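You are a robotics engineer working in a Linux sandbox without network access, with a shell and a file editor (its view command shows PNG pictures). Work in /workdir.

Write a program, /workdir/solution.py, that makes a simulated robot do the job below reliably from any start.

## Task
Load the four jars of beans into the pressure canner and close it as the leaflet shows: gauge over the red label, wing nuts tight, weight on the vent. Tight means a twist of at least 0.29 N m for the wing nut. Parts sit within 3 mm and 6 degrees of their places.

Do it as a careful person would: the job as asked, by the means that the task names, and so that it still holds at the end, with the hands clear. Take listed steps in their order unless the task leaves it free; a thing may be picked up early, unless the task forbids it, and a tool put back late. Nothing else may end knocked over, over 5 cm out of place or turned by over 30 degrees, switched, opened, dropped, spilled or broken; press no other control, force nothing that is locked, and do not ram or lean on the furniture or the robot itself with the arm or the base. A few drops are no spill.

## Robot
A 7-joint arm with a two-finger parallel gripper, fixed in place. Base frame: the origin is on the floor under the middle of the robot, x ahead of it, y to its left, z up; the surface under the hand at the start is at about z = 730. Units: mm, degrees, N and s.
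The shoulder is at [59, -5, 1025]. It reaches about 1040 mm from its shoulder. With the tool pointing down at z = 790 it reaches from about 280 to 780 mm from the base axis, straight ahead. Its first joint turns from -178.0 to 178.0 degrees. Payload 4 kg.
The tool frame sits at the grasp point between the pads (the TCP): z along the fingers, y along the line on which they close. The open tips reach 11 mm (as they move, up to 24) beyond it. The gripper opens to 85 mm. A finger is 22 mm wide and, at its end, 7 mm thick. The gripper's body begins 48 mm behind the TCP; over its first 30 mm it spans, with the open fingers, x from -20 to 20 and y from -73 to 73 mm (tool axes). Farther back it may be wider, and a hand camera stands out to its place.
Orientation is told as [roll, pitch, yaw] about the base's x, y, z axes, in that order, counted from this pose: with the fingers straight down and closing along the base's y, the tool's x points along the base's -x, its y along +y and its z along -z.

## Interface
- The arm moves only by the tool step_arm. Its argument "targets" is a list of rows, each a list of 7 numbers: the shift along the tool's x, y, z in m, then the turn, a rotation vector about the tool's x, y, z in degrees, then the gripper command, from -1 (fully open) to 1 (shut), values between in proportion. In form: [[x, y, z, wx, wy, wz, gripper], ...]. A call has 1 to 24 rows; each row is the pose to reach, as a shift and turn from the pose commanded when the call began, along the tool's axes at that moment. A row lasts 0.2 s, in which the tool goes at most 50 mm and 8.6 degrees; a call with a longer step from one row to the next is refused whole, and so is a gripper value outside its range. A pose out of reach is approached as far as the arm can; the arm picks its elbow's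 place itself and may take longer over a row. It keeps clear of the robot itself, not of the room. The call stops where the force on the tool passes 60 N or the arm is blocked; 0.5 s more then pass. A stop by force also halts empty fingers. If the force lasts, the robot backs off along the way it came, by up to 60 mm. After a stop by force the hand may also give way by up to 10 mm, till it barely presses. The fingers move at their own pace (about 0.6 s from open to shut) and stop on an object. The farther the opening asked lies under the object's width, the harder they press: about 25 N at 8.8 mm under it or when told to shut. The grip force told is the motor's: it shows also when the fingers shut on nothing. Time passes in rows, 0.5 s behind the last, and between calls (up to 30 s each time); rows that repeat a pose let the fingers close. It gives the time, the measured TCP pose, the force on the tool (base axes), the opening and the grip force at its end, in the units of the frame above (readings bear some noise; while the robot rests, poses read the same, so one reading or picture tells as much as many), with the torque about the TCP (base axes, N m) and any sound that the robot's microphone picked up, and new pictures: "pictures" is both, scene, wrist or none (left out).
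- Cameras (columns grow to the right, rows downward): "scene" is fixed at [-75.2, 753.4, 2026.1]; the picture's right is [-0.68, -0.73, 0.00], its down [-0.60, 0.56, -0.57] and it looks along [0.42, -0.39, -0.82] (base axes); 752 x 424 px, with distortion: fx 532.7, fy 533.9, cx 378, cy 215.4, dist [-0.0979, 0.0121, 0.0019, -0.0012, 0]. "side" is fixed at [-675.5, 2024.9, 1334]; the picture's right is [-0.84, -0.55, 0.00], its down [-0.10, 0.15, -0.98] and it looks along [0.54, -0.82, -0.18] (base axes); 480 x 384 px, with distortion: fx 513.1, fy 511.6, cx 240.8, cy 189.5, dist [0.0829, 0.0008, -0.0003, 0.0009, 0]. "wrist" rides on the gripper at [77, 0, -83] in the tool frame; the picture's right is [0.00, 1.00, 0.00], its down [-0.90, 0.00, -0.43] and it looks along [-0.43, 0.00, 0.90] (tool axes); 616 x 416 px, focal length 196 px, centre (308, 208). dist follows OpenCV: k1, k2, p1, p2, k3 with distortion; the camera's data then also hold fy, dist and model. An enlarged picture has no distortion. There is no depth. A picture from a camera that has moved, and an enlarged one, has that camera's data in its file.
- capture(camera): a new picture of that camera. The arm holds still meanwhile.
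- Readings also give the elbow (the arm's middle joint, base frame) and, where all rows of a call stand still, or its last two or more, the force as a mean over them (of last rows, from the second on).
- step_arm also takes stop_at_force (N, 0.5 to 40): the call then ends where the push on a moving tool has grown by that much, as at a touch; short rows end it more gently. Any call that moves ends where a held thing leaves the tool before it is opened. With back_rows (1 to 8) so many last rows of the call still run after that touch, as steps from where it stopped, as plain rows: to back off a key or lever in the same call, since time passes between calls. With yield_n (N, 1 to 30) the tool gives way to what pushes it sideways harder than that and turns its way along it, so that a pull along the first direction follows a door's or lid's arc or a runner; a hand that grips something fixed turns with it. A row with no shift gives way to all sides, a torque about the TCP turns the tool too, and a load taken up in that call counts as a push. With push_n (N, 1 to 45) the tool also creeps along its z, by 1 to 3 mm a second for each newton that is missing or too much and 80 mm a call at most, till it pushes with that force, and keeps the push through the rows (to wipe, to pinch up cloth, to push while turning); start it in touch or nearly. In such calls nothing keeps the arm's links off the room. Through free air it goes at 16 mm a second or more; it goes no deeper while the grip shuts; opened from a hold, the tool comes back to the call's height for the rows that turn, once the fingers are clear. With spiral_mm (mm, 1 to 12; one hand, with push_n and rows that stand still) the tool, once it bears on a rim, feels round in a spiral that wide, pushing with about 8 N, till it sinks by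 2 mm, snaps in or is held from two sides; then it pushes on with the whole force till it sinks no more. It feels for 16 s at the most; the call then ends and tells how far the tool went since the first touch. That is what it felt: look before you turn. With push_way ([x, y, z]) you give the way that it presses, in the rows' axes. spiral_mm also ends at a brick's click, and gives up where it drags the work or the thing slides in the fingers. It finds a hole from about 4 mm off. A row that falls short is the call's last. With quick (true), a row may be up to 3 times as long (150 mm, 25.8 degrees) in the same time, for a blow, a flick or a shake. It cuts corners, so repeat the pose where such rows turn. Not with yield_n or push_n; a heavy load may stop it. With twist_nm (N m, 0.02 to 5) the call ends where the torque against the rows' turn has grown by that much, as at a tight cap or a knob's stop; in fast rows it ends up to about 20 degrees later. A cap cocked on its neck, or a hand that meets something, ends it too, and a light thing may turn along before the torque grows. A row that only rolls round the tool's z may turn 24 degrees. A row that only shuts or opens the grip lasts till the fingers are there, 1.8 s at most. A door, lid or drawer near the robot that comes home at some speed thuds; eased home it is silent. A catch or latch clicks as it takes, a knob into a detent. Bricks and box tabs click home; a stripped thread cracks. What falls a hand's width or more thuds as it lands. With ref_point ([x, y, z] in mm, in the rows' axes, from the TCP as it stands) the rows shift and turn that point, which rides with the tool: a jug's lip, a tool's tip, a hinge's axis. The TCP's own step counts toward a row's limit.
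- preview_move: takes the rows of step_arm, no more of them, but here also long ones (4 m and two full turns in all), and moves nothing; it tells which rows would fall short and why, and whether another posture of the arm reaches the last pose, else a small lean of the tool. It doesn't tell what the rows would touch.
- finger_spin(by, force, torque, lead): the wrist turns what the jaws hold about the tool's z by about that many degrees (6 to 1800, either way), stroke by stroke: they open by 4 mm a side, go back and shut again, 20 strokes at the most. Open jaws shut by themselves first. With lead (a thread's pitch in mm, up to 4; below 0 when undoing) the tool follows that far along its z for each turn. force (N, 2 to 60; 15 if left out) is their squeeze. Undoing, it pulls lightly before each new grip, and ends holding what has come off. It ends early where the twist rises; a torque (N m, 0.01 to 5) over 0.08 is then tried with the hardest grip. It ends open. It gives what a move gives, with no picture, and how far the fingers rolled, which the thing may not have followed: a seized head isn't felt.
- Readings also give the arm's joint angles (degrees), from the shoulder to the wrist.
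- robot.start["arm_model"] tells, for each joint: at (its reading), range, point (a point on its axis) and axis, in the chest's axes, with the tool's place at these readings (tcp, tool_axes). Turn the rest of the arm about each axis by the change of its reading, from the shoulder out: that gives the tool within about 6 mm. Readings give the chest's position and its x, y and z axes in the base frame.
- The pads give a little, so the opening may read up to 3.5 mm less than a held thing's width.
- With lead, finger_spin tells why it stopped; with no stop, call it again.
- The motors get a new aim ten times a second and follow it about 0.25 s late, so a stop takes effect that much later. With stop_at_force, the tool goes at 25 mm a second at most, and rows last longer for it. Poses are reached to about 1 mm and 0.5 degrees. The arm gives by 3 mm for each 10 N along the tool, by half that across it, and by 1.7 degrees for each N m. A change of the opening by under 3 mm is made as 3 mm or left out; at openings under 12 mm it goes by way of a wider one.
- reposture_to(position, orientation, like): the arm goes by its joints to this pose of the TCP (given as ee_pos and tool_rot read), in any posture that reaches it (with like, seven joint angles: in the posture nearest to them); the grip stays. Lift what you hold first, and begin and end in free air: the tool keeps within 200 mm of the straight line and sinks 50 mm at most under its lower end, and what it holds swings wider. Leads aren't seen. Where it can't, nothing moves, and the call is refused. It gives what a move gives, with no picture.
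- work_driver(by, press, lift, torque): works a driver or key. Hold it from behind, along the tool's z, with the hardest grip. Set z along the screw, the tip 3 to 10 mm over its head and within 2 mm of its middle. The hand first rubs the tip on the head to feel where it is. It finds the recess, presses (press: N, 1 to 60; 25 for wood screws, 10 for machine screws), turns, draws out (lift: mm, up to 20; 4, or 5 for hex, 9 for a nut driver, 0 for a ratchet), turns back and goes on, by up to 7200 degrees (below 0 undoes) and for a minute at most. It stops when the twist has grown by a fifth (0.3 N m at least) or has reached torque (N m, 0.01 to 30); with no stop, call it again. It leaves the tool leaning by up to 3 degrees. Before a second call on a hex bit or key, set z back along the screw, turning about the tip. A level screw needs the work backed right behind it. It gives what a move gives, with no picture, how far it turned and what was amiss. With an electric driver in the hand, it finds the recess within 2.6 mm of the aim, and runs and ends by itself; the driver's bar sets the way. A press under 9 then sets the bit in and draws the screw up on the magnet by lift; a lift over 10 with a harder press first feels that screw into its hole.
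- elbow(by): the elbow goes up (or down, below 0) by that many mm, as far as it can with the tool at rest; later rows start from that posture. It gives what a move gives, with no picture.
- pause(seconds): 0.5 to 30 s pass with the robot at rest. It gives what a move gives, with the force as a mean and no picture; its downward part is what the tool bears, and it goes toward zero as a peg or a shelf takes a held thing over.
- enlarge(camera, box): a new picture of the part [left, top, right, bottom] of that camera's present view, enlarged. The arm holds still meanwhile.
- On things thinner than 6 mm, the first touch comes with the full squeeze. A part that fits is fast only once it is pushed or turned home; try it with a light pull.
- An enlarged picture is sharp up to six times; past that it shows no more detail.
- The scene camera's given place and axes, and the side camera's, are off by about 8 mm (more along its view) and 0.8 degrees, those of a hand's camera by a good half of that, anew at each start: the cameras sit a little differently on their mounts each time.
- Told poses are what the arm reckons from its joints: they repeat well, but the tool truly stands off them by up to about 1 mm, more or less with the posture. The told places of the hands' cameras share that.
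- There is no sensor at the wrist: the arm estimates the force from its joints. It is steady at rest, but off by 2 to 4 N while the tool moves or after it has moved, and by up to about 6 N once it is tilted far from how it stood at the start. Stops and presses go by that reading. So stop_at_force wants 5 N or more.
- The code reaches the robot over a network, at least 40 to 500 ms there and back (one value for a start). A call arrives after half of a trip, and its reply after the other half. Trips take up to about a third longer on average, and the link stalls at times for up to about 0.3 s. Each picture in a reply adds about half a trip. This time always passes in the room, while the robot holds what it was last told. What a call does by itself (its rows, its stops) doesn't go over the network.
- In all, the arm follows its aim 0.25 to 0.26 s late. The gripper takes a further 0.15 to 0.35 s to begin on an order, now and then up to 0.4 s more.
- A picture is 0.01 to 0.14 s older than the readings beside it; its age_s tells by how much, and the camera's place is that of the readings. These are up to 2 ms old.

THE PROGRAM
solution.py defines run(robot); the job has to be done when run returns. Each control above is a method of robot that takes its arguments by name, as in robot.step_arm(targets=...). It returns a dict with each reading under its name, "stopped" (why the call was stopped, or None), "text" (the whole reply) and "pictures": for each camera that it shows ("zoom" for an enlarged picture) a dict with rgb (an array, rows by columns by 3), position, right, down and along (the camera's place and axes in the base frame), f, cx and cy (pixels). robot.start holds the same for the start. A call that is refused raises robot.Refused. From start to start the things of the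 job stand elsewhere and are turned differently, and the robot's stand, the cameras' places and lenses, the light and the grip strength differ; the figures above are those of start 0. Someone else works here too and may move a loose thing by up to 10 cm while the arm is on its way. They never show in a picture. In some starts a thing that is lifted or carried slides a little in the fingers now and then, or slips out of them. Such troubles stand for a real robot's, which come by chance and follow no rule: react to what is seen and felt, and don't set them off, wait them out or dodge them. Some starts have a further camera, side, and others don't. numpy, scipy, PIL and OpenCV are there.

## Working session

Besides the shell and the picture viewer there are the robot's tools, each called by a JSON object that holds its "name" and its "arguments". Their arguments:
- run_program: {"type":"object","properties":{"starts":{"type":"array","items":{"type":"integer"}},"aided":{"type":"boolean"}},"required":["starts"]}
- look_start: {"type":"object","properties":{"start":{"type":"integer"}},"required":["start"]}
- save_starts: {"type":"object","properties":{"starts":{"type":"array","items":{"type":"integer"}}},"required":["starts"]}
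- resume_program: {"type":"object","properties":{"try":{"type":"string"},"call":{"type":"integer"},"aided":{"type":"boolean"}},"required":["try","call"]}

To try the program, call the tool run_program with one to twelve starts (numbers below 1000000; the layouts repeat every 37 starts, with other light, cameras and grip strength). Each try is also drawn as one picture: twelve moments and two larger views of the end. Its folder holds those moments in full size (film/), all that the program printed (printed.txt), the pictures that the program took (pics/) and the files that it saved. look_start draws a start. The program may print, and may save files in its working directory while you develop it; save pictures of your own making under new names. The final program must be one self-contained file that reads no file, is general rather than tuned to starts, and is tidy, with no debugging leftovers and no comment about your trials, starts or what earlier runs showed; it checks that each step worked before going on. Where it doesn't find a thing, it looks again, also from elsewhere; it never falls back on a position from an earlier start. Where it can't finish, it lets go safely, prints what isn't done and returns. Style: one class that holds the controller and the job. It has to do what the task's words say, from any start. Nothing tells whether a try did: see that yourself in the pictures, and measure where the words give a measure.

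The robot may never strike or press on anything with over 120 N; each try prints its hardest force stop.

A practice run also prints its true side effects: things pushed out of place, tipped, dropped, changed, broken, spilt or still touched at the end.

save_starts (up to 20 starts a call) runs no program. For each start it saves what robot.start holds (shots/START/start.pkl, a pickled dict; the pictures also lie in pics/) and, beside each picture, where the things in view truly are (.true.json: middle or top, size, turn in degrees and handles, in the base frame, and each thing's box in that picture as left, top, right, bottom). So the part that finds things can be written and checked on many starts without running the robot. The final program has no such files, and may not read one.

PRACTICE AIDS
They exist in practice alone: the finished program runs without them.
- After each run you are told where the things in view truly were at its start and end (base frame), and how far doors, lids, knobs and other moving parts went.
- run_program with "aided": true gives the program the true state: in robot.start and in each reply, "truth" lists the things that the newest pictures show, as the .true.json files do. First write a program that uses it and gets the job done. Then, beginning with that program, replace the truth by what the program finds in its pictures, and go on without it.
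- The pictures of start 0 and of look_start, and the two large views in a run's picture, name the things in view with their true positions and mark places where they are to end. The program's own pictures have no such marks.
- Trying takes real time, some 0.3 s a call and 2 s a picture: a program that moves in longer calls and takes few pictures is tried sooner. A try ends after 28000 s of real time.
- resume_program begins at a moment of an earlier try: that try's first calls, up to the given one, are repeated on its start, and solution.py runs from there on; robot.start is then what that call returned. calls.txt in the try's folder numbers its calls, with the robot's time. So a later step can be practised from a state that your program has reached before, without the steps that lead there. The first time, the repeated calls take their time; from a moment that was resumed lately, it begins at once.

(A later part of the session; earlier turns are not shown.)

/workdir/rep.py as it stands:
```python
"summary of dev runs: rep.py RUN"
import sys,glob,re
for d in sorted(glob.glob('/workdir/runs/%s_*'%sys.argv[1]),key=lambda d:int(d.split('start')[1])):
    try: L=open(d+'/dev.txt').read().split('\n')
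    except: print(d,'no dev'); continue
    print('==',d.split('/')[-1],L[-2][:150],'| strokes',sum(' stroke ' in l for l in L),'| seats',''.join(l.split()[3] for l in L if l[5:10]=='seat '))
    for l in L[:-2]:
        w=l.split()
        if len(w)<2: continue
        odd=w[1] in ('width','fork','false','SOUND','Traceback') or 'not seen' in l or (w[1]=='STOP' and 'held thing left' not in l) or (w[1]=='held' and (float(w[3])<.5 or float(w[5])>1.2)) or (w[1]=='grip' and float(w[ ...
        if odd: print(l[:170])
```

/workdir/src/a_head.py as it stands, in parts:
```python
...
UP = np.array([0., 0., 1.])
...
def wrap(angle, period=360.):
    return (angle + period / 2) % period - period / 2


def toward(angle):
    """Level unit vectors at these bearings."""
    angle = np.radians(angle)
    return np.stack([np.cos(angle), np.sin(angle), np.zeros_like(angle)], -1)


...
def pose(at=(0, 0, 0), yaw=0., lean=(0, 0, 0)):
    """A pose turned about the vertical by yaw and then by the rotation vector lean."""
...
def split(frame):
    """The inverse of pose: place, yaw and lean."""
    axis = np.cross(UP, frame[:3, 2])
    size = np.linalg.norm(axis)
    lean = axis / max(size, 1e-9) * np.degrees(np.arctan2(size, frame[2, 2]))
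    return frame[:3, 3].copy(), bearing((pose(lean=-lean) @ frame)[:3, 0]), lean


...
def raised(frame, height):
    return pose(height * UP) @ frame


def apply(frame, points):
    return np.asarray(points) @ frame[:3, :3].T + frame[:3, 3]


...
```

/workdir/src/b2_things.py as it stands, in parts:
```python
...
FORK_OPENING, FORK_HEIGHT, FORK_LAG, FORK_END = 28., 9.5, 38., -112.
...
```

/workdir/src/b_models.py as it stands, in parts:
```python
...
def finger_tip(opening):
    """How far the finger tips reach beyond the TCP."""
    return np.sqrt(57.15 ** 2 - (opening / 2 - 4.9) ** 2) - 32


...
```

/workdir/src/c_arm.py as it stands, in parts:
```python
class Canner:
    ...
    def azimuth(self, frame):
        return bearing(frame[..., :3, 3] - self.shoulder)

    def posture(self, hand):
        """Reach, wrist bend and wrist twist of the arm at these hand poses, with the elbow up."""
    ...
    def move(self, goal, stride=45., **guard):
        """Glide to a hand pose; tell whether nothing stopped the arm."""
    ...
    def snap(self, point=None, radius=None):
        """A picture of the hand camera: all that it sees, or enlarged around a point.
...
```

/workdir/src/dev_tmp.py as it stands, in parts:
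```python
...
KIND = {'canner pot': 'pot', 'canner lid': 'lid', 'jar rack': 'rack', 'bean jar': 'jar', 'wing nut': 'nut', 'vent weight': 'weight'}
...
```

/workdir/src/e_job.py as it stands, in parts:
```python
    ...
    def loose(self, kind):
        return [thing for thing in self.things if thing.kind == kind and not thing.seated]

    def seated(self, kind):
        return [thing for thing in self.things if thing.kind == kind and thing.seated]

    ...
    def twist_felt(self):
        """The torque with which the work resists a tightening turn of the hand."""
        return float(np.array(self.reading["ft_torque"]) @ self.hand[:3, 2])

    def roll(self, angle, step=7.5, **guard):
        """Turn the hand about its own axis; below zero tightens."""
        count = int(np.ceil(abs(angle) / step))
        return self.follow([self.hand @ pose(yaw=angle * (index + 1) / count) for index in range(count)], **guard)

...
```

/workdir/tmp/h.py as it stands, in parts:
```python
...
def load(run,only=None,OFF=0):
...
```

{"name": "run_program", "arguments": {"starts": [1,2,3,4,6,7,8,9,10,11], "aided": true}}

```text
start 1: the program ran to its end; ended at 927 s after 476 calls; force stops 0; side effects: none; picture: runs/027_start1/film.png
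truly, at the start (base frame, mm): canner pot middle [505.0, 535.0, 813.0], turned -45.0 degrees; jar rack middle [297.0, 764.0, 792.0], turned -66.0 degrees; bean jar middle [145.0, 615.0, 782.0], turned 44.0 degrees; bean jar middle [240.0, 536.0, 782.0], turned -84.0 degrees; bean jar middle [413.0, 357.0, 782.0], turned 55.0 degrees; bean jar middle [327.0, 428.0, 782.0], turned -140.0 degrees; canner lid middle [738.0, 349.0, 768.0], turned -46.0 degrees; vent weight middle [660.0, 126.0, 750.0], turned -31.0 degrees; wing nut middle [478.0, 263.0, 742.0], turned -59.0 degrees; wing nut middle [560.0, 283.0, 742.0], turned -6.0 degrees; wing nut middle [613.0, 227.0, 742.0], turned 0.0 degrees
truly, at the end (base frame, mm): canner pot middle [511.0, 567.0, 813.0], turned -37.0 degrees; jar rack middle [500.0, 552.0, 798.0], turned -37.0 degrees; bean jar middle [441.0, 544.0, 796.0], turned -51.0 degrees; bean jar middle [559.0, 562.0, 796.0], turned -149.0 degrees; bean jar middle [510.0, 490.0, 796.0], turned 102.0 degrees; bean jar middle [491.0, 611.0, 796.0], turned -103.0 degrees; canner lid middle [510.0, 566.0, 906.0], turned -37.0 degrees; vent weight middle [660.0, 126.0, 750.0], turned -31.0 degrees; wing nut middle [580.0, 659.0, 895.0], turned -51.0 degrees; wing nut middle [560.0, 283.0, 742.0], turned -6.0 degrees; wing nut middle [613.0, 227.0, 742.0], turned 0.0 degrees; leaflet middle [485.0, 947.0, 863.0], turned -40.0 degrees
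FAILED a wing nut did not come tight 926.6

start 2: the program ran to its end; ended at 424 s after 275 calls; force stops 0; side effects: cn lid is still touched; picture: runs/027_start2/film.png
truly, at the start (base frame, mm): canner pot middle [558.0, 357.0, 813.0], turned -48.0 degrees; jar rack middle [368.0, 591.0, 792.0], turned -30.0 degrees; bean jar middle [100.0, 538.0, 782.0], turned -3.0 degrees; bean jar middle [425.0, 217.0, 782.0], turned -94.0 degrees; bean jar middle [245.0, 369.0, 782.0], turned -31.0 degrees; bean jar middle [306.0, 307.0, 782.0], turned -40.0 degrees; canner lid middle [867.0, 202.0, 768.0], turned 149.0 degrees; vent weight middle [746.0, -4.0, 750.0], turned 123.0 degrees; wing nut middle [629.0, 117.0, 742.0], turned -26.0 degrees; wing nut middle [653.0, -17.0, 742.0], turned 131.0 degrees; wing nut middle [602.0, 21.0, 742.0], turned 50.0 degrees
truly, at the end (base frame, mm): canner pot middle [558.0, 357.0, 813.0], turned -48.0 degrees; jar rack middle [546.0, 346.0, 798.0], turned -48.0 degrees; bean jar middle [486.0, 348.0, 796.0], turned -72.0 degrees; bean jar middle [605.0, 343.0, 796.0], turned -114.0 degrees; bean jar middle [543.0, 286.0, 796.0], turned -2.0 degrees; bean jar middle [548.0, 406.0, 796.0], turned 6.0 degrees; canner lid middle [833.0, 186.0, 769.0], turned 151.0 degrees; vent weight middle [746.0, -4.0, 750.0], turned 123.0 degrees; wing nut middle [629.0, 117.0, 742.0], turned -26.0 degrees; wing nut middle [653.0, -17.0, 742.0], turned 131.0 degrees; wing nut middle [602.0, 21.0, 742.0], turned 50.0 degrees
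FAILED the arm was stopped on its way: stopped in row 7: the arm was blocked; the commanded pose is now the measured one 424.4

start 3: the program ran to its end; ended at 1618 s after 783 calls; force stops 0; side effects: none; picture: runs/027_start3/film.png
truly, at the start (base frame, mm): canner pot middle [468.0, 372.0, 813.0], turned -40.0 degrees; jar rack middle [283.0, 565.0, 792.0], turned -47.0 degrees; bean jar middle [87.0, 601.0, 782.0], turned -165.0 degrees; bean jar middle [56.0, 470.0, 782.0], turned 99.0 degrees; bean jar middle [159.0, 382.0, 782.0], turned -28.0 degrees; bean jar middle [251.0, 318.0, 782.0], turned -20.0 degrees; canner lid middle [747.0, 153.0, 768.0], turned -91.0 degrees; vent weight middle [612.0, -63.0, 750.0], turned 36.0 degrees; wing nut middle [309.0, 269.0, 742.0], turned -161.0 degrees; wing nut middle [415.0, 124.0, 742.0], turned 3.0 degrees; wing nut middle [544.0, 38.0, 742.0], turned 156.0 degrees
truly, at the end (base frame, mm): canner pot middle [469.0, 372.0, 813.0], turned -40.0 degrees; jar rack middle [458.0, 360.0, 798.0], turned -40.0 degrees; bean jar middle [452.0, 420.0, 796.0], turned -161.0 degrees; bean jar middle [518.0, 366.0, 796.0], turned 26.0 degrees; bean jar middle [463.0, 300.0, 796.0], turned 4.0 degrees; bean jar middle [399.0, 354.0, 796.0], turned -87.0 degrees; canner lid middle [468.0, 372.0, 906.0], turned -40.0 degrees; vent weight middle [496.0, 406.0, 923.0], turned 99.0 degrees; wing nut middle [501.0, 233.0, 895.0], turned 33.0 degrees; wing nut middle [543.0, 459.0, 895.0], turned 29.0 degrees; wing nut middle [326.0, 382.0, 895.0], turned -153.0 degrees; leaflet middle [451.0, 796.0, 863.0], turned -45.0 degrees
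DONE 1617.5

start 4: the program ran to its end; ended at 1645 s after 731 calls; force stops 0; side effects: none; picture: runs/027_start4/film.png
truly, at the start (base frame, mm): canner pot middle [421.0, 457.0, 813.0], turned -45.0 degrees; jar rack middle [219.0, 693.0, 792.0], turned 148.0 degrees; bean jar middle [-10.0, 656.0, 782.0], turned -120.0 degrees; bean jar middle [93.0, 570.0, 782.0], turned -19.0 degrees; bean jar middle [160.0, 508.0, 782.0], turned -28.0 degrees; bean jar middle [247.0, 392.0, 782.0], turned -19.0 degrees; canner lid middle [774.0, 320.0, 768.0], turned -101.0 degrees; vent weight middle [557.0, 210.0, 750.0], turned -40.0 degrees; wing nut middle [309.0, 287.0, 742.0], turned -44.0 degrees; wing nut middle [487.0, 284.0, 742.0], turned 40.0 degrees; wing nut middle [443.0, 217.0, 742.0], turned 34.0 degrees
truly, at the end (base frame, mm): canner pot middle [421.0, 457.0, 813.0], turned -45.0 degrees; jar rack middle [409.0, 445.0, 798.0], turned 135.0 degrees; bean jar middle [411.0, 385.0, 796.0], turned -134.0 degrees; bean jar middle [409.0, 505.0, 796.0], turned -16.0 degrees; bean jar middle [349.0, 445.0, 796.0], turned -113.0 degrees; bean jar middle [470.0, 445.0, 796.0], turned -81.0 degrees; canner lid middle [421.0, 456.0, 906.0], turned -45.0 degrees; vent weight middle [452.0, 488.0, 923.0], turned -30.0 degrees; wing nut middle [280.0, 479.0, 895.0], turned -108.0 degrees; wing nut middle [443.0, 316.0, 895.0], turned 119.0 degrees; wing nut middle [503.0, 538.0, 895.0], turned 26.0 degrees; leaflet middle [443.0, 844.0, 863.0], turned -37.0 degrees
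DONE 1644.2

start 6: the program ran to its end; ended at 456 s after 259 calls; force stops 0; side effects: cn lid is still touched; picture: runs/027_start6/film.png
truly, at the start (base frame, mm): canner pot middle [519.0, 399.0, 813.0], turned -42.0 degrees; jar rack middle [298.0, 568.0, 792.0], turned -48.0 degrees; bean jar middle [152.0, 672.0, 782.0], turned -92.0 degrees; bean jar middle [181.0, 461.0, 782.0], turned -63.0 degrees; bean jar middle [397.0, 226.0, 782.0], turned -157.0 degrees; bean jar middle [247.0, 388.0, 782.0], turned -14.0 degrees; canner lid middle [880.0, 262.0, 768.0], turned 12.0 degrees; vent weight middle [658.0, -92.0, 750.0], turned -32.0 degrees; wing nut middle [464.0, 143.0, 742.0], turned -99.0 degrees; wing nut middle [712.0, 79.0, 742.0], turned 118.0 degrees; wing nut middle [611.0, 206.0, 742.0], turned -174.0 degrees
truly, at the end (base frame, mm): canner pot middle [519.0, 399.0, 813.0], turned -42.0 degrees; jar rack middle [508.0, 388.0, 798.0], turned -42.0 degrees; bean jar middle [568.0, 389.0, 796.0], turned -169.0 degrees; bean jar middle [504.0, 447.0, 796.0], turned -41.0 degrees; bean jar middle [511.0, 328.0, 796.0], turned -92.0 degrees; bean jar middle [447.0, 384.0, 796.0], turned -84.0 degrees; canner lid middle [844.0, 252.0, 769.0], turned 12.0 degrees; vent weight middle [658.0, -92.0, 750.0], turned -32.0 degrees; wing nut middle [464.0, 143.0, 742.0], turned -99.0 degrees; wing nut middle [712.0, 79.0, 742.0], turned 118.0 degrees; wing nut middle [611.0, 206.0, 742.0], turned -174.0 degrees
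FAILED the arm was stopped on its way: stopped in row 7: the arm was blocked; the commanded pose is now the measured one 455.6

start 7: the program ran to its end; ended at 1474 s after 713 calls; force stops 0; side effects: none; picture: runs/027_start7/film.png
truly, at the start (base frame, mm): canner pot middle [478.0, 542.0, 813.0], turned 130.0 degrees; jar rack middle [270.0, 794.0, 792.0], turned -156.0 degrees; bean jar middle [61.0, 696.0, 782.0], turned -173.0 degrees; bean jar middle [131.0, 621.0, 782.0], turned -46.0 degrees; bean jar middle [201.0, 527.0, 782.0], turned 105.0 degrees; bean jar middle [278.0, 456.0, 782.0], turned -56.0 degrees; canner lid middle [726.0, 335.0, 768.0], turned -42.0 degrees; vent weight middle [590.0, 166.0, 750.0], turned 150.0 degrees; wing nut middle [454.0, 302.0, 742.0], turned -63.0 degrees; wing nut middle [392.0, 353.0, 742.0], turned 75.0 degrees; wing nut middle [528.0, 249.0, 742.0], turned -86.0 degrees
truly, at the end (base frame, mm): canner pot middle [478.0, 542.0, 813.0], turned 130.0 degrees; jar rack middle [492.0, 554.0, 798.0], turned -140.0 degrees; bean jar middle [486.0, 494.0, 796.0], turned 93.0 degrees; bean jar middle [432.0, 558.0, 796.0], turned -127.0 degrees; bean jar middle [552.0, 549.0, 796.0], turned 26.0 degrees; bean jar middle [497.0, 614.0, 796.0], turned -34.0 degrees; canner lid middle [480.0, 543.0, 906.0], turned 130.0 degrees; vent weight middle [445.0, 516.0, 923.0], turned -171.0 degrees; wing nut middle [469.0, 685.0, 895.0], turned 40.0 degrees; wing nut middle [390.0, 468.0, 895.0], turned 28.0 degrees; wing nut middle [617.0, 509.0, 895.0], turned -157.0 degrees
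DONE 1474.2

start 8: the program ran to its end; ended at 367 s after 259 calls; force stops 0; side effects: cn lid is still touched; picture: runs/027_start8/film.png
truly, at the start (base frame, mm): canner pot middle [493.0, 401.0, 813.0], turned 52.0 degrees; jar rack middle [313.0, 625.0, 792.0], turned -40.0 degrees; bean jar middle [78.0, 539.0, 782.0], turned -92.0 degrees; bean jar middle [149.0, 485.0, 782.0], turned -38.0 degrees; bean jar middle [219.0, 422.0, 782.0], turned -9.0 degrees; bean jar middle [312.0, 274.0, 782.0], turned -178.0 degrees; canner lid middle [790.0, 249.0, 768.0], turned -32.0 degrees; vent weight middle [749.0, 12.0, 750.0], turned -26.0 degrees; wing nut middle [395.0, 234.0, 742.0], turned 131.0 degrees; wing nut middle [570.0, 162.0, 742.0], turned -131.0 degrees; wing nut middle [540.0, 88.0, 742.0], turned 90.0 degrees
truly, at the end (base frame, mm): canner pot middle [493.0, 401.0, 813.0], turned 52.0 degrees; jar rack middle [507.0, 391.0, 798.0], turned -38.0 degrees; bean jar middle [447.0, 383.0, 796.0], turned 171.0 degrees; bean jar middle [499.0, 449.0, 796.0], turned -7.0 degrees; bean jar middle [567.0, 399.0, 796.0], turned -63.0 degrees; bean jar middle [513.0, 330.0, 796.0], turned -119.0 degrees; canner lid middle [842.0, 273.0, 777.0], turned -30.0 degrees; vent weight middle [749.0, 12.0, 750.0], turned -26.0 degrees; wing nut middle [395.0, 234.0, 742.0], turned 131.0 degrees; wing nut middle [570.0, 162.0, 742.0], turned -131.0 degrees; wing nut middle [540.0, 88.0, 742.0], turned 90.0 degrees
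FAILED the arm was stopped on its way: stopped in row 6: the arm was blocked; the commanded pose is now the measured one 367.2

start 9: the program ran to its end; ended at 338 s after 218 calls; force stops 0; side effects: cn jar1 is still touched; picture: runs/027_start9/film.png
truly, at the start (base frame, mm): canner pot middle [427.0, 478.0, 813.0], turned -43.0 degrees; jar rack middle [189.0, 748.0, 792.0], turned -143.0 degrees; bean jar middle [8.0, 669.0, 782.0], turned 132.0 degrees; bean jar middle [77.0, 583.0, 782.0], turned 21.0 degrees; bean jar middle [163.0, 515.0, 782.0], turned -143.0 degrees; bean jar middle [206.0, 401.0, 782.0], turned 94.0 degrees; canner lid middle [704.0, 276.0, 768.0], turned 3.0 degrees; vent weight middle [642.0, 19.0, 750.0], turned 163.0 degrees; wing nut middle [271.0, 358.0, 742.0], turned -120.0 degrees; wing nut middle [355.0, 300.0, 742.0], turned 92.0 degrees; wing nut middle [570.0, 5.0, 742.0], turned 164.0 degrees
truly, at the end (base frame, mm): canner pot middle [427.0, 478.0, 813.0], turned -43.0 degrees; jar rack middle [414.0, 462.0, 798.0], turned -132.0 degrees; bean jar middle [8.0, 669.0, 782.0], turned 132.0 degrees; bean jar middle [412.0, 525.0, 827.0], turned 28.0 degrees; bean jar middle [163.0, 515.0, 782.0], turned -143.0 degrees; bean jar middle [206.0, 401.0, 782.0], turned 94.0 degrees; canner lid middle [704.0, 276.0, 768.0], turned 3.0 degrees; vent weight middle [642.0, 19.0, 750.0], turned 163.0 degrees; wing nut middle [271.0, 358.0, 742.0], turned -120.0 degrees; wing nut middle [355.0, 300.0, 742.0], turned 92.0 degrees; wing nut middle [570.0, 5.0, 742.0], turned 164.0 degrees; leaflet middle [439.0, 839.0, 863.0], turned -45.0 degrees
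FAILED the jar would not go onto its seat 338.1

start 10: the program ran to its end; ended at 108 s after 57 calls; force stops 0; side effects: none; picture: runs/027_start10/film.png
truly, at the start (base frame, mm): canner pot middle [576.0, 459.0, 813.0], turned -47.0 degrees; jar rack middle [401.0, 673.0, 792.0], turned -42.0 degrees; bean jar middle [149.0, 630.0, 782.0], turned -171.0 degrees; bean jar middle [211.0, 550.0, 782.0], turned -47.0 degrees; bean jar middle [286.0, 472.0, 782.0], turned 13.0 degrees; bean jar middle [407.0, 358.0, 782.0], turned 144.0 degrees; canner lid middle [805.0, 246.0, 768.0], turned -57.0 degrees; vent weight middle [734.0, 39.0, 750.0], turned -119.0 degrees; wing nut middle [515.0, 214.0, 742.0], turned 13.0 degrees; wing nut middle [477.0, 310.0, 742.0], turned 141.0 degrees; wing nut middle [607.0, 162.0, 742.0], turned -119.0 degrees
truly, at the end (base frame, mm): canner pot middle [576.0, 459.0, 813.0], turned -47.0 degrees; jar rack middle [402.0, 676.0, 792.0], turned -42.0 degrees; bean jar middle [149.0, 630.0, 782.0], turned -171.0 degrees; bean jar middle [211.0, 550.0, 782.0], turned -47.0 degrees; bean jar middle [286.0, 472.0, 782.0], turned 13.0 degrees; bean jar middle [407.0, 358.0, 782.0], turned 144.0 degrees; canner lid middle [805.0, 246.0, 768.0], turned -57.0 degrees; vent weight middle [734.0, 39.0, 750.0], turned -119.0 degrees; wing nut middle [515.0, 214.0, 742.0], turned 13.0 degrees; wing nut middle [477.0, 310.0, 742.0], turned 141.0 degrees; wing nut middle [607.0, 162.0, 742.0], turned -119.0 degrees; leaflet middle [604.0, 806.0, 863.0], turned -47.0 degrees; yellow plug middle [152.0, 817.0, 736.0], turned -45.0 degrees
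FAILED the arm was stopped on its way: stopped in row 5: the held thing left the tool; the commanded pose is now the measured one 107.3

start 11: the program ran to its end; ended at 1431 s after 709 calls; force stops 0; side effects: none; picture: runs/027_start11/film.png
truly, at the start (base frame, mm): canner pot middle [631.0, 42.0, 813.0], turned -86.0 degrees; jar rack middle [674.0, 341.0, 792.0], turned -150.0 degrees; bean jar middle [442.0, 470.0, 782.0], turned -63.0 degrees; bean jar middle [445.0, 301.0, 782.0], turned -78.0 degrees; bean jar middle [433.0, 176.0, 782.0], turned -15.0 degrees; bean jar middle [400.0, -36.0, 782.0], turned 170.0 degrees; canner lid middle [730.0, -315.0, 768.0], turned -125.0 degrees; vent weight middle [462.0, -390.0, 750.0], turned 92.0 degrees; wing nut middle [419.0, 47.0, 742.0], turned 15.0 degrees; wing nut middle [508.0, -152.0, 742.0], turned -108.0 degrees; wing nut middle [453.0, -458.0, 742.0], turned 101.0 degrees
truly, at the end (base frame, mm): canner pot middle [631.0, 42.0, 813.0], turned -87.0 degrees; jar rack middle [614.0, 40.0, 798.0], turned -177.0 degrees; bean jar middle [657.0, 0.0, 796.0], turned -151.0 degrees; bean jar middle [654.0, 86.0, 796.0], turned -72.0 degrees; bean jar middle [570.0, 79.0, 796.0], turned -65.0 degrees; bean jar middle [575.0, -4.0, 796.0], turned -125.0 degrees; canner lid middle [631.0, 42.0, 906.0], turned -87.0 degrees; vent weight middle [676.0, 45.0, 923.0], turned 149.0 degrees; wing nut middle [553.0, -78.0, 895.0], turned -45.0 degrees; wing nut middle [539.0, 152.0, 895.0], turned -1.0 degrees; wing nut middle [745.0, 49.0, 895.0], turned 162.0 degrees; leaflet middle [942.0, 358.0, 863.0], turned -85.0 degrees
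DONE 1431.0
```

```bash
cd /workdir && python3 rep.py 027
```

```text
== 027_start1 FAILED a wing nut did not come tight | strokes 20 | seats 00000001
 238 held lid 0.74 slide 1.41 [ 0.2 -0.2 -1. ] [-0.5  0.1 -0.4] true[0.8 0.3 0.9] tilt 5/5
 270 width 0.0
 424 stroke 13 0.09 [-1.1 -0.2 -0.5] [  0.   0. -11.] 14.5 20.5 true[-14.9  18.5   1. ] tilt 0/0
 431 stroke 14 0.17 [0.1 0.1 0. ] [  0.    0.  -20.2] 15.0 20.5 true[-17.1  28.7   0.5] tilt 0/0
 439 false stop [ 0.  -0.  -0.   0.1  0.1  0.1]
 444 stroke 15 0.1 [-0.4 -0.5 -0.3] [ 0.   0.  -7.9] 14.7 20.5 true[-5.4 40.2  0.7] tilt 0/0
 451 stroke 16 0.06 [-0.1 -0.6 -0.3] [ 0.   0.  -0.9] 14.7 20.5 true[-5.6 40.3  0.8] tilt 0/0
 458 stroke 17 -0.01 [0.1 0.5 0.2] [0. 0. 8.] 15.2 20.5 true[-6.2 39.4  0.3] tilt 0/0
 465 stroke 18 0.07 [-0.   0.6  0.2] [  0.    0.  -13.3] 15.2 20.5 true[-6.2 39.2  0.2] tilt 0/0
 472 stroke 19 0.04 [-0.4  0.7 -0.1] [  0.    0.  -16.9] 14.9 20.5 true[-5.9 39.   0.5] tilt 0/0
== 027_start2 FAILED the arm was stopped on its way: stopped in row 7: the arm was blocked; the commanded pose is now the measured one | strokes 0 | seats 00000
 106 width 0.0
 273   STOP 422.4 stopped in row 11: the arm was blocked; the commanded pose is now the measured one
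 274 held lid 0.48 slide 2.31 [-0.8 -1.4 -0.7] [-0.2 -0.5  0.3] true[-1.2 -3.  -0.7] tilt 5/7
 275   STOP 424.4 stopped in row 7: the arm was blocked; the commanded pose is now the measured one
== 027_start3 DONE | strokes 39 | seats 0000000001230
  91 held rack 0.82 slide 1.83 [-0.3  0.  -4.3] [-0.1 -0.2 -0. ] true[ 1.6  0.4 -1. ] tilt 0/1
 276 held lid 0.8 slide 4.15 [ 0.2  0.5 -4.9] [-0.5  0.4  0. ] true[ 0.9  1.1 -0.3] tilt 1/1
== 027_start4 DONE | strokes 39 | seats 0000000001230
== 027_start6 FAILED the arm was stopped on its way: stopped in row 7: the arm was blocked; the commanded pose is now the measured one | strokes 0 | seats 00000
 257   STOP 453.2 stopped in row 11: the arm was blocked; the commanded pose is now the measured one
 258 held lid 0.77 slide 4.92 [-0.8 -0.2 -1.2] [ 0.3 -2.5  0. ] true[1.3 2.7 0.7] tilt 0/0
 259   STOP 455.6 stopped in row 7: the arm was blocked; the commanded pose is now the measured one
== 027_start7 DONE | strokes 39 | seats 0000000000
  82 placed rack None
 252 held lid 0.77 slide 1.32 [-0.1  1.1  0.9] [-0.8  0.1  0.1] true[-0.5 -0.2  0.5] tilt 2/2
 564 held nut 0.6 slide 1.32 [ 0.4 -0.   0.9] [ 1.1 -0.1  4.7] true[ 0.6 -0.1  0.6] tilt 0/0
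== 027_start8 FAILED the arm was stopped on its way: stopped in row 6: the arm was blocked; the commanded pose is now the measured one | strokes 0 | seats 00000
 234 width 0.0
 258 held lid 0.37 slide 1.9 [-0.3 -0.2 -1.4] [-0.7  0.3  0.7] true[ 1.9 -0.6 -0.7] tilt 9/10
 259   STOP 367.2 stopped in row 6: the arm was blocked; the commanded pose is now the measured one
== 027_start9 FAILED the jar would not go onto its seat | strokes 0 | seats 0012345678910111213
  67 held rack 0.75 slide 3.15 [-1.2 -0.1 -5.7] [ 0.2 -0.8 -0.1] true[0.7 1.7 0.2] tilt 1/1
 110 held jar 0.45 slide 1.25 [ 1.6 -0.1  0.7] [-0.4 -2.6 -0. ] true[-0.6  0.  -7.8] tilt 3/0
 114 held jar 0.49 slide 1.17 [ 0.2 -0.1 -0.8] [ 2.4 -0.1  0. ] true[-0.3 -0.  -8.3] tilt 4/0
 117 held jar 0.41 slide 1.17 [1.2 0.1 0.1] [ 0.7 -1.9  0. ] true[ 0.1 -0.2 -7.8] tilt 4/0
 121 held jar 0.41 slide 1.27 [1.5 0.4 0.3] [ 0.9  2.4 -0. ] true[ 0.1 -0.2 -8.4] tilt 3/0
 124 held jar 0.39 slide 0.91 [1.1 0.4 0.6] [ 1.2 -0.8  0. ] true[ 0.1 -0.4 -8.5] tilt 3/0
 128 held jar 0.47 slide 0.86 [1.  0.3 0.6] [1.3 1.3 0. ] true[ 0.1  0.3 -8.2] tilt 3/0
 131 held jar 0.37 slide 1.32 [ 1.   0.5 -0.1] [ 1.2 -1.8  0. ] true[-0.4  0.4 -8.1] tilt 3/0
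 135 held jar 0.47 slide 0.94 [1.1 0.  0.6] [ 1.9  0.9 -0. ] true[ 0.1  0.6 -8.4] tilt 3/0
 138 held jar 0.39 slide 0.89 [1.1 0.1 0.2] [ 0.3 -1.4  0. ] true[-0.3 -0.4 -7.4] tilt 3/0
 142 held jar 0.41 slide 0.87 [1.  0.5 0.1] [ 0.7  0.7 -0. ] true[-0.3  0.3 -8.2] tilt 3/0
 146 held jar 0.36 slide 1.09 [0.4 0.3 1.7] [0.6 1.7 0. ] true[ 0.2  0.5 -8. ] tilt 3/0
 151 held jar 0.45 slide 0.8 [ 1.1 -0.2  0.6] [ 1.2 -0.8 -0. ] true[-0.6 -0.5 -8. ] tilt 3/0
 155 held jar 0.45 slide 1.0 [ 0.4  0.1 -0.5] [ 1.8  0.7 -0. ] true[-0.   0.5 -8. ] tilt 3/1
 158 held jar 0.45 slide 1.16 [1.1 0.  0.1] [ 1.9 -0.9  0. ] true[-0.5  0.1 -7.6] tilt 3/0
 162 held jar 0.49 slide 1.03 [ 1.2 -0.1  0.6] [2.  0.9 0. ] true[-0.5 -0.2 -8.3] tilt 3/0
 165 held jar 0.4 slide 0.66 [ 1.1 -0.2  0.8] [ 1.2 -0.3  0. ] true[-0.1 -0.2 -8.4] tilt 3/0
 169 held jar 0.44 slide 1.33 [2.1 0.5 1.1] [0.9 2.3 0. ] true[-0.7  0.5 -8.4] tilt 3/0
 172 held jar 0.38 slide 1.26 [1.2 0.  0.1] [ 0.7 -2.4  0. ] true[-0.1  0.1 -8.6] tilt 3/0
 176 held jar 0.39 slide 0.79 [1.  0.6 0.7] [ 0.6 -0.2  0. ] true[-0.   0.2 -8.2] tilt 3/0
 179 held jar 0.41 slide 0.6 [ 0.8 -0.2  0. ] [ 0.4 -0.3 -0. ] true[-0.6 -0.1 -7.7] tilt 3/0
 183 held jar 0.47 slide 0.88 [1.  0.2 0.3] [ 1.2  1.5 -0. ] true[-0.3  0.2 -8.3] tilt 3/0
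 187 held jar 0.42 slide 1.03 [ 0.6  0.6 -0.1] [ 0.4  2.1 -0. ] true[-0.1 -0.1 -7.6] tilt 3/0
 192 held jar 0.42 slide 0.9 [1.2 0.2 0.6] [ 1.3 -0.6 -0. ] true[ 0.2  0.3 -7.6] tilt 3/0
 196 held jar 0.46 slide 1.1 [ 0.9 -0.1 -0.1] [1.8 1.4 0. ] true[ 0.1  0.6 -8.5] tilt 3/0
 199 held jar 0.4 slide 1.07 [ 1.   0.4 -0.2] [ 0.6 -1.2 -0. ] true[ 0.2 -0.1 -7.5] tilt 3/0
 203 held jar 0.44 slide 1.32 [ 1.   0.3 -0.6] [ 1.4  1.4 -0. ] true[-0.5 -0.1 -8.4] tilt 3/0
 206 held jar 0.42 slide 1.11 [1.2 0.2 0.4] [ 1.8 -0.7  0. ] true[-0.  -0.1 -8.3] tilt 3/0
 210 held jar 0.47 slide 1.35 [ 0.8 -0.1 -0.5] [2.5 0.2 0. ] true[-0.1  0.5 -8.2] tilt 3/0
 213 held jar 0.41 slide 1.03 [ 0.6  0.6 -0.2] [ 1.1  1.5 -0. ] true[-0.6  0.5 -8.3] tilt 3/0
 217 held jar 0.43 slide 0.96 [ 0.5  0.  -0.3] [ 1.8  0.7 -0. ] true[ 0.4  0.5 -8.4] tilt 3/0
== 027_start10 FAILED the arm was stopped on its way: stopped in row 5: the held thing left the tool; the commanded pose is now the measured one | strokes 0 | seats 
== 027_start11 DONE | strokes 39 | seats 0000000000
  71 held rack 0.79 slide 1.28 [-0.2  0.1 -3. ] [-0.3 -0.   0. ] true[ 2.2  0.9 -0.4] tilt 0/1
  84 placed rack None
 168 held jar 0.85 slide 1.84 [ 2.4 -0.1 -0.1] [0.7 0.7 0. ] true[ 0.8  0.8 -0.4] tilt 1/1
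 242 held lid 0.79 slide 1.97 [-0.1 -0.2 -2.4] [-0.3 -0.   0. ] true[ 2.4  0.8 -0.4] tilt 0/0
```

```bash
cd /workdir && for s in 2 6 8; do tail -12 runs/027_start$s/dev.txt | grep -E "plan|grip|held|STOP|width" | cut -c1-200; tail -7 runs/027_start$s/calls.txt | tr '\n' ';'; echo; done; ls runs/027_start6/film; cat runs/027_start6/pics/$(ls runs/027_start6/pics | grep json | sort -n | tail -1)
```

```text
 237 held jar 0.8 slide 0.2 [ 0.1 -0.1  0.1] [ 0.  -0.4 -0. ] true[ 1.1 -2.2 -0.3] tilt 0/0
 242 held jar 0.8 slide 0.3 [ 0.3 -0.   0.3] [-0.1 -0.6 -0. ] true[ 1.  -2.2  0.1] tilt 0/0
 246 held jar 0.79 slide 0.19 [ 0.5 -0.   0.6] [-0.1  0.2 -0. ] true[ 0.7 -1.4 -0.2] tilt 0/0
 257 plan lid 28.1 (np.float64(90.0), array([28.,  9., -0.])) [875.1 217.6 730.1]
 272 grip lid 0.83 [-0.5 -0.6  0. ] [0.  0.  1.4] true[ 0.1 -3.3 -0.1] tilt 0/0
 273   STOP 422.4 stopped in row 11: the arm was blocked; the commanded pose is now the measured one
 274 held lid 0.48 slide 2.31 [-0.8 -1.4 -0.7] [-0.2 -0.5  0.3] true[-1.2 -3.  -0.7] tilt 5/7
 275   STOP 424.4 stopped in row 7: the arm was blocked; the commanded pose is now the measured one
269 412.0 s step_arm;270 417.3 s step_arm;271 418.9 s step_arm;272 419.0 s enlarge;273 422.4 s step_arm;274 422.5 s enlarge;275 424.4 s step_arm;
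 224 held jar 0.76 slide 0.34 [ 0.3 -0.2  0.5] [-0.2 -0.1 -0. ] true[ 1.1  0.4 -0.2] tilt 0/0
 229 held jar 0.74 slide 0.41 [ 0.6 -0.1  0.8] [ 0.2 -0.4 -0. ] true[ 1.   0.6 -0.6] tilt 0/1
 233 held jar 0.72 slide 0.63 [-0.3 -0.  -0.3] [-0.9  0.9  0. ] true[ 1.5  1.4 -0.6] tilt 0/1
 243 plan lid 13.7 (np.float64(-90.00000000000001), array([-28.,   0.,   0.])) [884.  243.7 730.2]
 256 grip lid 0.77 [-0.2  0.6  0. ] [ 0.  0. -0.] true[ 1.5  1.7 -0.2] tilt 0/0
 257   STOP 453.2 stopped in row 11: the arm was blocked; the commanded pose is now the measured one
 258 held lid 0.77 slide 4.92 [-0.8 -0.2 -1.2] [ 0.3 -2.5  0. ] true[1.3 2.7 0.7] tilt 0/0
 259   STOP 455.6 stopped in row 7: the arm was blocked; the commanded pose is now the measured one
253 442.2 s step_arm;254 447.7 s step_arm;255 449.3 s step_arm;256 449.6 s enlarge;257 453.2 s step_arm;258 453.5 s enlarge;259 455.6 s step_arm;
 212 held jar 0.82 slide 0.15 [ 0.3 -0.   0.5] [0.2 0.  0. ] true[-1.2  0.8  0.2] tilt 0/0
 222 plan lid 4.7 (np.float64(-90.00000000000001), array([-12.,   0.,   0.])) [777.2 233.  729.9]
 234 width 0.0
 236 plan lid 5.0 (np.float64(-90.00000000000001), array([-16.,   0.,   0.])) [781.3 234.5 729.9]
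 244 plan lid 31.3 (np.float64(-90.00000000000001), array([-28., -12.,   0.])) [861.6 271.  729.9]
 256 grip lid 0.81 [-0.8  0.6  0. ] [0.  0.  2.3] true[0.5 0.5 0.1] tilt 0/0
 258 held lid 0.37 slide 1.9 [-0.3 -0.2 -1.4] [-0.7  0.3  0.7] true[ 1.9 -0.6 -0.7] tilt 9/10
 259   STOP 367.2 stopped in row 6: the arm was blocked; the commanded pose is now the measured one
253 355.7 s step_arm;254 361.1 s step_arm;255 362.5 s step_arm;256 362.6 s enlarge;257 365.5 s step_arm;258 365.6 s enlarge;259 367.2 s step_arm;
00_0s.png
01_31s.png
02_50s.png
03_78s.png
04_114s.png
05_139s.png
06_174s.png
07_205s.png
08_254s.png
09_324s.png
10_383s.png
11_456s.png
{"position": [905.5, 247.6, 901.8], "right": [0.2159, -0.9764, 0.0012], "down": [-0.9764, -0.2159, -0.0044], "along": [0.0046, -0.0002, -1.0], "f": 200.3, "cx": 303.4, "cy": 203.9, "age_s": 0.042}
```

```bash
cd /workdir && python3 -c "
import cv2,numpy as np
ims=[cv2.imread('runs/027_start%d/film.png'%s)[600:] for s in (6,8)]
cv2.imwrite('tmp/a.png',np.vstack(ims))"
```

```text
(no output)
```

View /workdir/tmp/a.png

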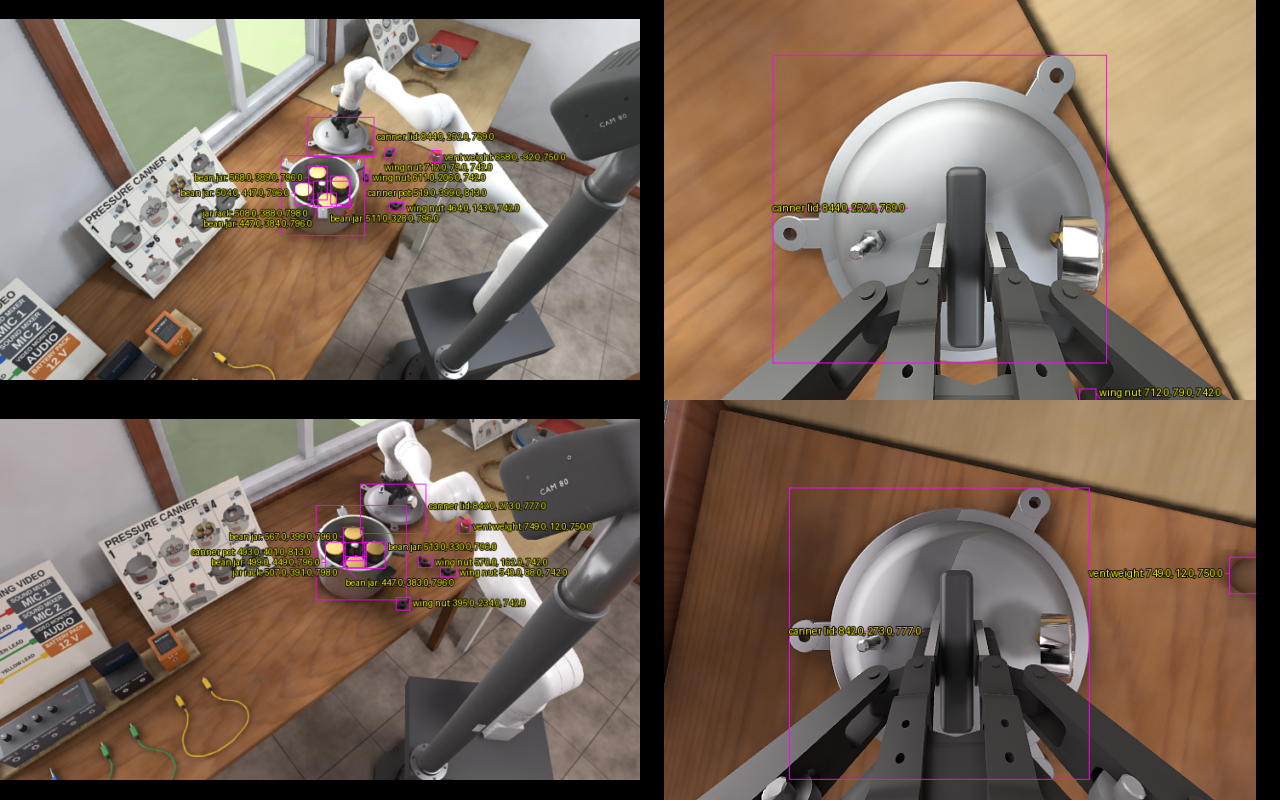

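```bash
cd /workdir && cat > tmp/e4.py <<'E'
def experiment(c):
    lid = c.loose('lid')[0]; c.held = lid; c.grasp = np.linalg.inv(lid.frame) @ c.hand; c.opening = 0; lid.width = 19.6
    def rep(tag, ok): print(tag, ok, c.hand[:3,3], np.array(c.posture(c.hand)), c.reading['joint angles'], c.reading['elbow'], c.reading['ft_force'], c.reading['ft_torque'], c.reading['stopped'])
    rep('start', 1)
    h0 = c.hand
    for dz in (5, 10, 20, 40):
        rep('up %d' % dz, c.move(raised(h0, dz), 6))
    inward = -toward(c.azimuth(h0))
    for d in (20, 40, 60, 80, 100, 130):
        rep('in %d' % d, c.move(pose(d * inward) @ raised(h0, 15), 10))
E
python3 mkres.py 027_start6 256 tmp/e4.py
```

```text
1235 solution.py
```

{"name": "resume_program", "arguments": {"try": "027_start6", "call": 255, "aided": true}}

```text
start 6: the program ran to its end; ended at 468 s after 10 calls; force stops 0; side effects: cn lid is still touched; picture: runs/028_start6/film.png
truly, at the start (base frame, mm): canner pot middle [519.0, 399.0, 813.0], turned -42.0 degrees; jar rack middle [298.0, 568.0, 792.0], turned -48.0 degrees; bean jar middle [152.0, 672.0, 782.0], turned -92.0 degrees; bean jar middle [181.0, 461.0, 782.0], turned -63.0 degrees; bean jar middle [397.0, 226.0, 782.0], turned -157.0 degrees; bean jar middle [247.0, 388.0, 782.0], turned -14.0 degrees; canner lid middle [880.0, 262.0, 768.0], turned 12.0 degrees; vent weight middle [658.0, -92.0, 750.0], turned -32.0 degrees; wing nut middle [464.0, 143.0, 742.0], turned -99.0 degrees; wing nut middle [712.0, 79.0, 742.0], turned 118.0 degrees; wing nut middle [611.0, 206.0, 742.0], turned -174.0 degrees
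truly, at the end (base frame, mm): canner pot middle [519.0, 399.0, 813.0], turned -42.0 degrees; jar rack middle [508.0, 388.0, 798.0], turned -42.0 degrees; bean jar middle [568.0, 389.0, 796.0], turned -169.0 degrees; bean jar middle [504.0, 447.0, 796.0], turned -41.0 degrees; bean jar middle [511.0, 328.0, 796.0], turned -92.0 degrees; bean jar middle [447.0, 384.0, 796.0], turned -84.0 degrees; canner lid middle [755.0, 225.0, 784.0], turned 12.0 degrees; vent weight middle [658.0, -92.0, 750.0], turned -32.0 degrees; wing nut middle [464.0, 143.0, 742.0], turned -99.0 degrees; wing nut middle [712.0, 79.0, 742.0], turned 118.0 degrees; wing nut middle [611.0, 206.0, 742.0], turned -174.0 degrees
DONE 468.2
```

```bash
cd /workdir && cat runs/028*/dev.txt | cut -c1-260; python3 -c "
import pickle
for s in (0,6,8,2):
    d=pickle.load(open('shots/%d/start.pkl'%s,'rb')); print(d['chest position'], d['arm_model']['point'][:2], d['arm_model']['range'] if s==0 else '')"
```

```text
   0 start 1 [880.7 243.1 793.3] [715.3  50.1  -6.8] [15.8, 74.7, -7.1, 28.5, 11.4, 49.4, -8.9] [452.1, 106.0, 1137.0] [0.7, -0.9, 3.7] [0.06, 0.51, 0.34] None
   1 up 5 True [879.8 242.6 793.3] [714.8  50.   -6.7] [15.8, 74.6, -7.1, 28.6, 11.3, 49.5, -8.8] [450.9, 104.9, 1138.0] [0.9, -1.0, -2.8] [0.16, 0.13, 0.29] None
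   2 up 10 True [878.6 242.2 793.6] [716.4  51.4  -6.6] [15.8, 74.7, -7.2, 27.9, 11.2, 50.6, -8.7] [451.8, 105.0, 1136.0] [1.4, -0.5, -3.0] [-0.17, 0.26, 0.1] None
   3   STOP 454.0 stopped in row 6: the arm was blocked; the commanded pose is now the measured one
   3 up 20 False [877.2 242.3 793.7] [717.1  52.2  -6.6] [15.9, 75.0, -7.1, 27.1, 10.9, 51.5, -8.4] [452.0, 105.9, 1135.1] [1.6, -0.7, 0.9] [-0.08, 0.04, 0.33] stopped in row 6: the arm was blocked; the commanded pose is now the measured one
   4   STOP 457.4 stopped in row 11: the arm was blocked; the commanded pose is now the measured one
   4 up 40 False [871.6 240.2 793.9] [717.6  53.9  -6.2] [15.8, 74.8, -7.0, 26.8, 10.5, 53.2, -8.1] [452.1, 106.0, 1135.8] [1.1, -2.0, -1.7] [0.14, -0.01, 0.45] stopped in row 11: the arm was blocked; the commanded pose is now the measured one
   5 in 20 True [857.2 236.2 793.7] [696.3  45.3  -7.1] [15.6, 70.0, -6.4, 38.7, 11.3, 45.1, -9.9] [442.1, 101.0, 1169.9] [3.3, -1.6, -2.1] [0.07, 0.62, 0.35] None
   6   STOP 460.7 stopped in row 4: the arm was blocked; the commanded pose is now the measured one
   6 in 40 False [840.2 230.2 793.7] [676.8  40.   -7.6] [15.3, 66.4, -5.9, 47.2, 11.5, 39.9, -11.0] [433.2, 96.1, 1194.0] [4.0, -2.0, 0.5] [0.46, 0.67, 0.33] stopped in row 4: the arm was blocked; the commanded pose is now the measured one
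   7 in 60 True [822.  225.9 810. ] [656.   36.1  -8.1] [15.2, 61.8, -5.6, 54.9, 11.7, 36.1, -12.0] [419.1, 92.1, 1224.0] [1.7, -1.5, -5.7] [0.01, 0.2, 0.31] None
   8 in 80 True [804.5 220.2 805.6] [637.8  32.4  -8.8] [15.1, 59.5, -5.1, 61.1, 11.9, 32.3, -12.8] [411.0, 88.9, 1238.9] [2.3, -3.1, -4.3] [0.42, 0.58, 0.46] None
   9 in 100 True [784.9 214.2 809.3] [615.8  28.5  -9.9] [15.5, 56.4, -4.2, 67.7, 12.3, 28.4, -13.9] [399.0, 87.9, 1257.8] [4.9, -1.8, -3.8] [0.16, 0.64, 0.51] None
  10 in 130 True [756.  205.5 809.2] [587.6  24.5 -10.2] [15.4, 53.0, -3.8, 75.3, 12.4, 24.5, -14.7] [385.0, 84.0, 1277.9] [3.3, -1.4, -6.2] [0.1, 0.33, 0.3] None
DONE
[0.1, -0.1, 1024.7] [[60.0, 0.0, -128.4], [58.9, -5.3, 0.0]] [[-175.0, 175.0], [-126.0, 126.0], [-175.0, 175.0], [2.0, 145.0], [-175.0, 175.0], [-117.0, 117.0], [-175.0, 175.0]]
[-0.0, -0.1, 1024.9] [[60.0, 0.0, -128.4], [57.3, -4.7, 0.0]] 
[-0.1, 0.0, 1024.6] [[60.0, 0.0, -128.4], [65.1, -1.6, 0.0]] 
[-0.2, 0.0, 1024.7] [[60.0, 0.0, -128.4], [63.8, -3.8, 0.0]] 
```

```bash
cd /workdir && grep -E "stroke (9|1[0-3]) |false|fork|STOP" runs/027_start1/dev.txt | cut -c1-140; sed -n '412,426p' runs/027_start1/calls.txt | tr '\n' ';'; cat > tmp/e5.py <<'E'
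def experiment(c):
    nut = c.seated('nut')[0]; c.opening = FORK_OPENING
    def rep(tag):
        v = c.snap(apply(nut.frame, 10*UP), 45)
        T = {KIND[t['name']]: t for t in c.robot.truth if np.linalg.norm(t['centre'] - nut.frame[:3,3]) < 200}
        print(tag, apply(c.hand, -finger_tip(28)*UP) - nut.frame[:3,3], round(wrap(split(c.hand)[1] - c.azimuth(nut.frame))), c.reading['ft_force'], round(c.twist_felt(), 2), T['nut']['centre'], T['nut']['yaw'], round(c.reading['width'],1), c.reading['stopped'])
    rep('start')
    for i in range(14):
        c.roll(-12); rep(i)
E
python3 mkres.py 027_start1 416 tmp/e5.py
```

```text
 392 stroke 9 0.74 [-0.1  0.  -0.1] [ 0.  0. -0.] 16.6 20.5 true[-0.3 -2.3  0.9] tilt 0/0
 400 stroke 10 0.75 [ 0.1 -0.1  0. ] [ 0.   0.  -1.4] 16.0 20.5 true[-0.3 -2.1  1.5] tilt 0/0
 408 stroke 11 0.72 [0.1 0.  0.1] [ 0.   0.  -0.4] 15.4 20.5 true[-0.3 -2.1  1. ] tilt 0/0
 416 stroke 12 0.73 [-0.4 -0.1 -0.3] [ 0.   0.  -0.2] 14.7 20.5 true[ 0.  -2.2  0.8] tilt 0/0
 424 stroke 13 0.09 [-1.1 -0.2 -0.5] [  0.   0. -11.] 14.5 20.5 true[-14.9  18.5   1. ] tilt 0/0
 439 false stop [ 0.  -0.  -0.   0.1  0.1  0.1]
412 742.6 s step_arm;413 744.2 s step_arm;414 749.4 s step_arm;415 754.5 s step_arm;416 754.7 s enlarge;417 755.7 s step_arm;418 757.9 s step_arm;419 762.9 s step_arm;420 764.9 s step_arm;421 766.8 s step_arm;422 771.9 s step_arm;423 776.8 s step_arm;424 776.9 s enlarge;425 779.6 s step_arm;426 786.0 s step_arm;1234 solution.py
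```

{"name": "resume_program", "arguments": {"try": "027_start1", "call": 418, "aided": true}}

```text
start 1: the program ran to its end; ended at 758 s after 0 calls; force stops 0; side effects: none; picture: runs/029_start1/film.png
truly, at the start (base frame, mm): canner pot middle [505.0, 535.0, 813.0], turned -45.0 degrees; jar rack middle [297.0, 764.0, 792.0], turned -66.0 degrees; bean jar middle [145.0, 615.0, 782.0], turned 44.0 degrees; bean jar middle [240.0, 536.0, 782.0], turned -84.0 degrees; bean jar middle [413.0, 357.0, 782.0], turned 55.0 degrees; bean jar middle [327.0, 428.0, 782.0], turned -140.0 degrees; canner lid middle [738.0, 349.0, 768.0], turned -46.0 degrees; vent weight middle [660.0, 126.0, 750.0], turned -31.0 degrees; wing nut middle [478.0, 263.0, 742.0], turned -59.0 degrees; wing nut middle [560.0, 283.0, 742.0], turned -6.0 degrees; wing nut middle [613.0, 227.0, 742.0], turned 0.0 degrees
truly, at the end (base frame, mm): canner pot middle [505.0, 535.0, 813.0], turned -45.0 degrees; jar rack middle [492.0, 522.0, 798.0], turned -45.0 degrees; bean jar middle [432.0, 523.0, 796.0], turned -59.0 degrees; bean jar middle [551.0, 524.0, 796.0], turned -157.0 degrees; bean jar middle [493.0, 460.0, 796.0], turned 94.0 degrees; bean jar middle [491.0, 581.0, 796.0], turned -111.0 degrees; canner lid middle [504.0, 535.0, 906.0], turned -45.0 degrees; vent weight middle [660.0, 126.0, 750.0], turned -31.0 degrees; wing nut middle [586.0, 617.0, 895.0], turned -25.0 degrees; wing nut middle [560.0, 283.0, 742.0], turned -6.0 degrees; wing nut middle [613.0, 227.0, 742.0], turned 0.0 degrees; leaflet middle [485.0, 947.0, 863.0], turned -40.0 degrees
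Traceback (most recent call last):
  File "solution.py", line 1203, in run
    try: experiment(c); end = 'DONE'
         ~~~~~~~~~~^^^
  File "solution.py", line 1227, in experiment
    nut = c.seated('nut')[0]; c.opening = FORK_OPENING
          ~~~~~~~~~~~~~~~^^^
IndexError: list index out of range
 757.9
```

```bash
cd /workdir && cat runs/029*/dev.txt | cut -c1-200; python3 -c "
import cv2,numpy as np,glob,os
F=sorted(glob.glob('runs/029*/pics/*zoom*.png'),key=lambda f:int(os.path.basename(f).split('_')[0]))[-15:]
ims=[cv2.resize(cv2.imread(f),None,fx=.6,fy=.6,interpolation=cv2.INTER_AREA) for f in F]
cv2.imwrite('tmp/a.png',np.vstack([np.hstack(ims[i:i+5]) for i in (0,5,10)]))"
```

```text
Traceback (most recent call last):
  File "solution.py", line 1203, in run
    try: experiment(c); end = 'DONE'
         ~~~~~~~~~~^^^
  File "solution.py", line 1227, in experiment
    nut = c.seated('nut')[0]; c.opening = FORK_OPENING
          ~~~~~~~~~~~~~~~^^^
IndexError: list index out of range
Traceback (most recent call last):
  File "<string>", line 5, in <module>
    cv2.imwrite('tmp/a.png',np.vstack([np.hstack(ims[i:i+5]) for i in (0,5,10)]))
                                       ~~~~~~~~~^^^^^^^^^^^^
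ValueError: need at least one array to concatenate
```

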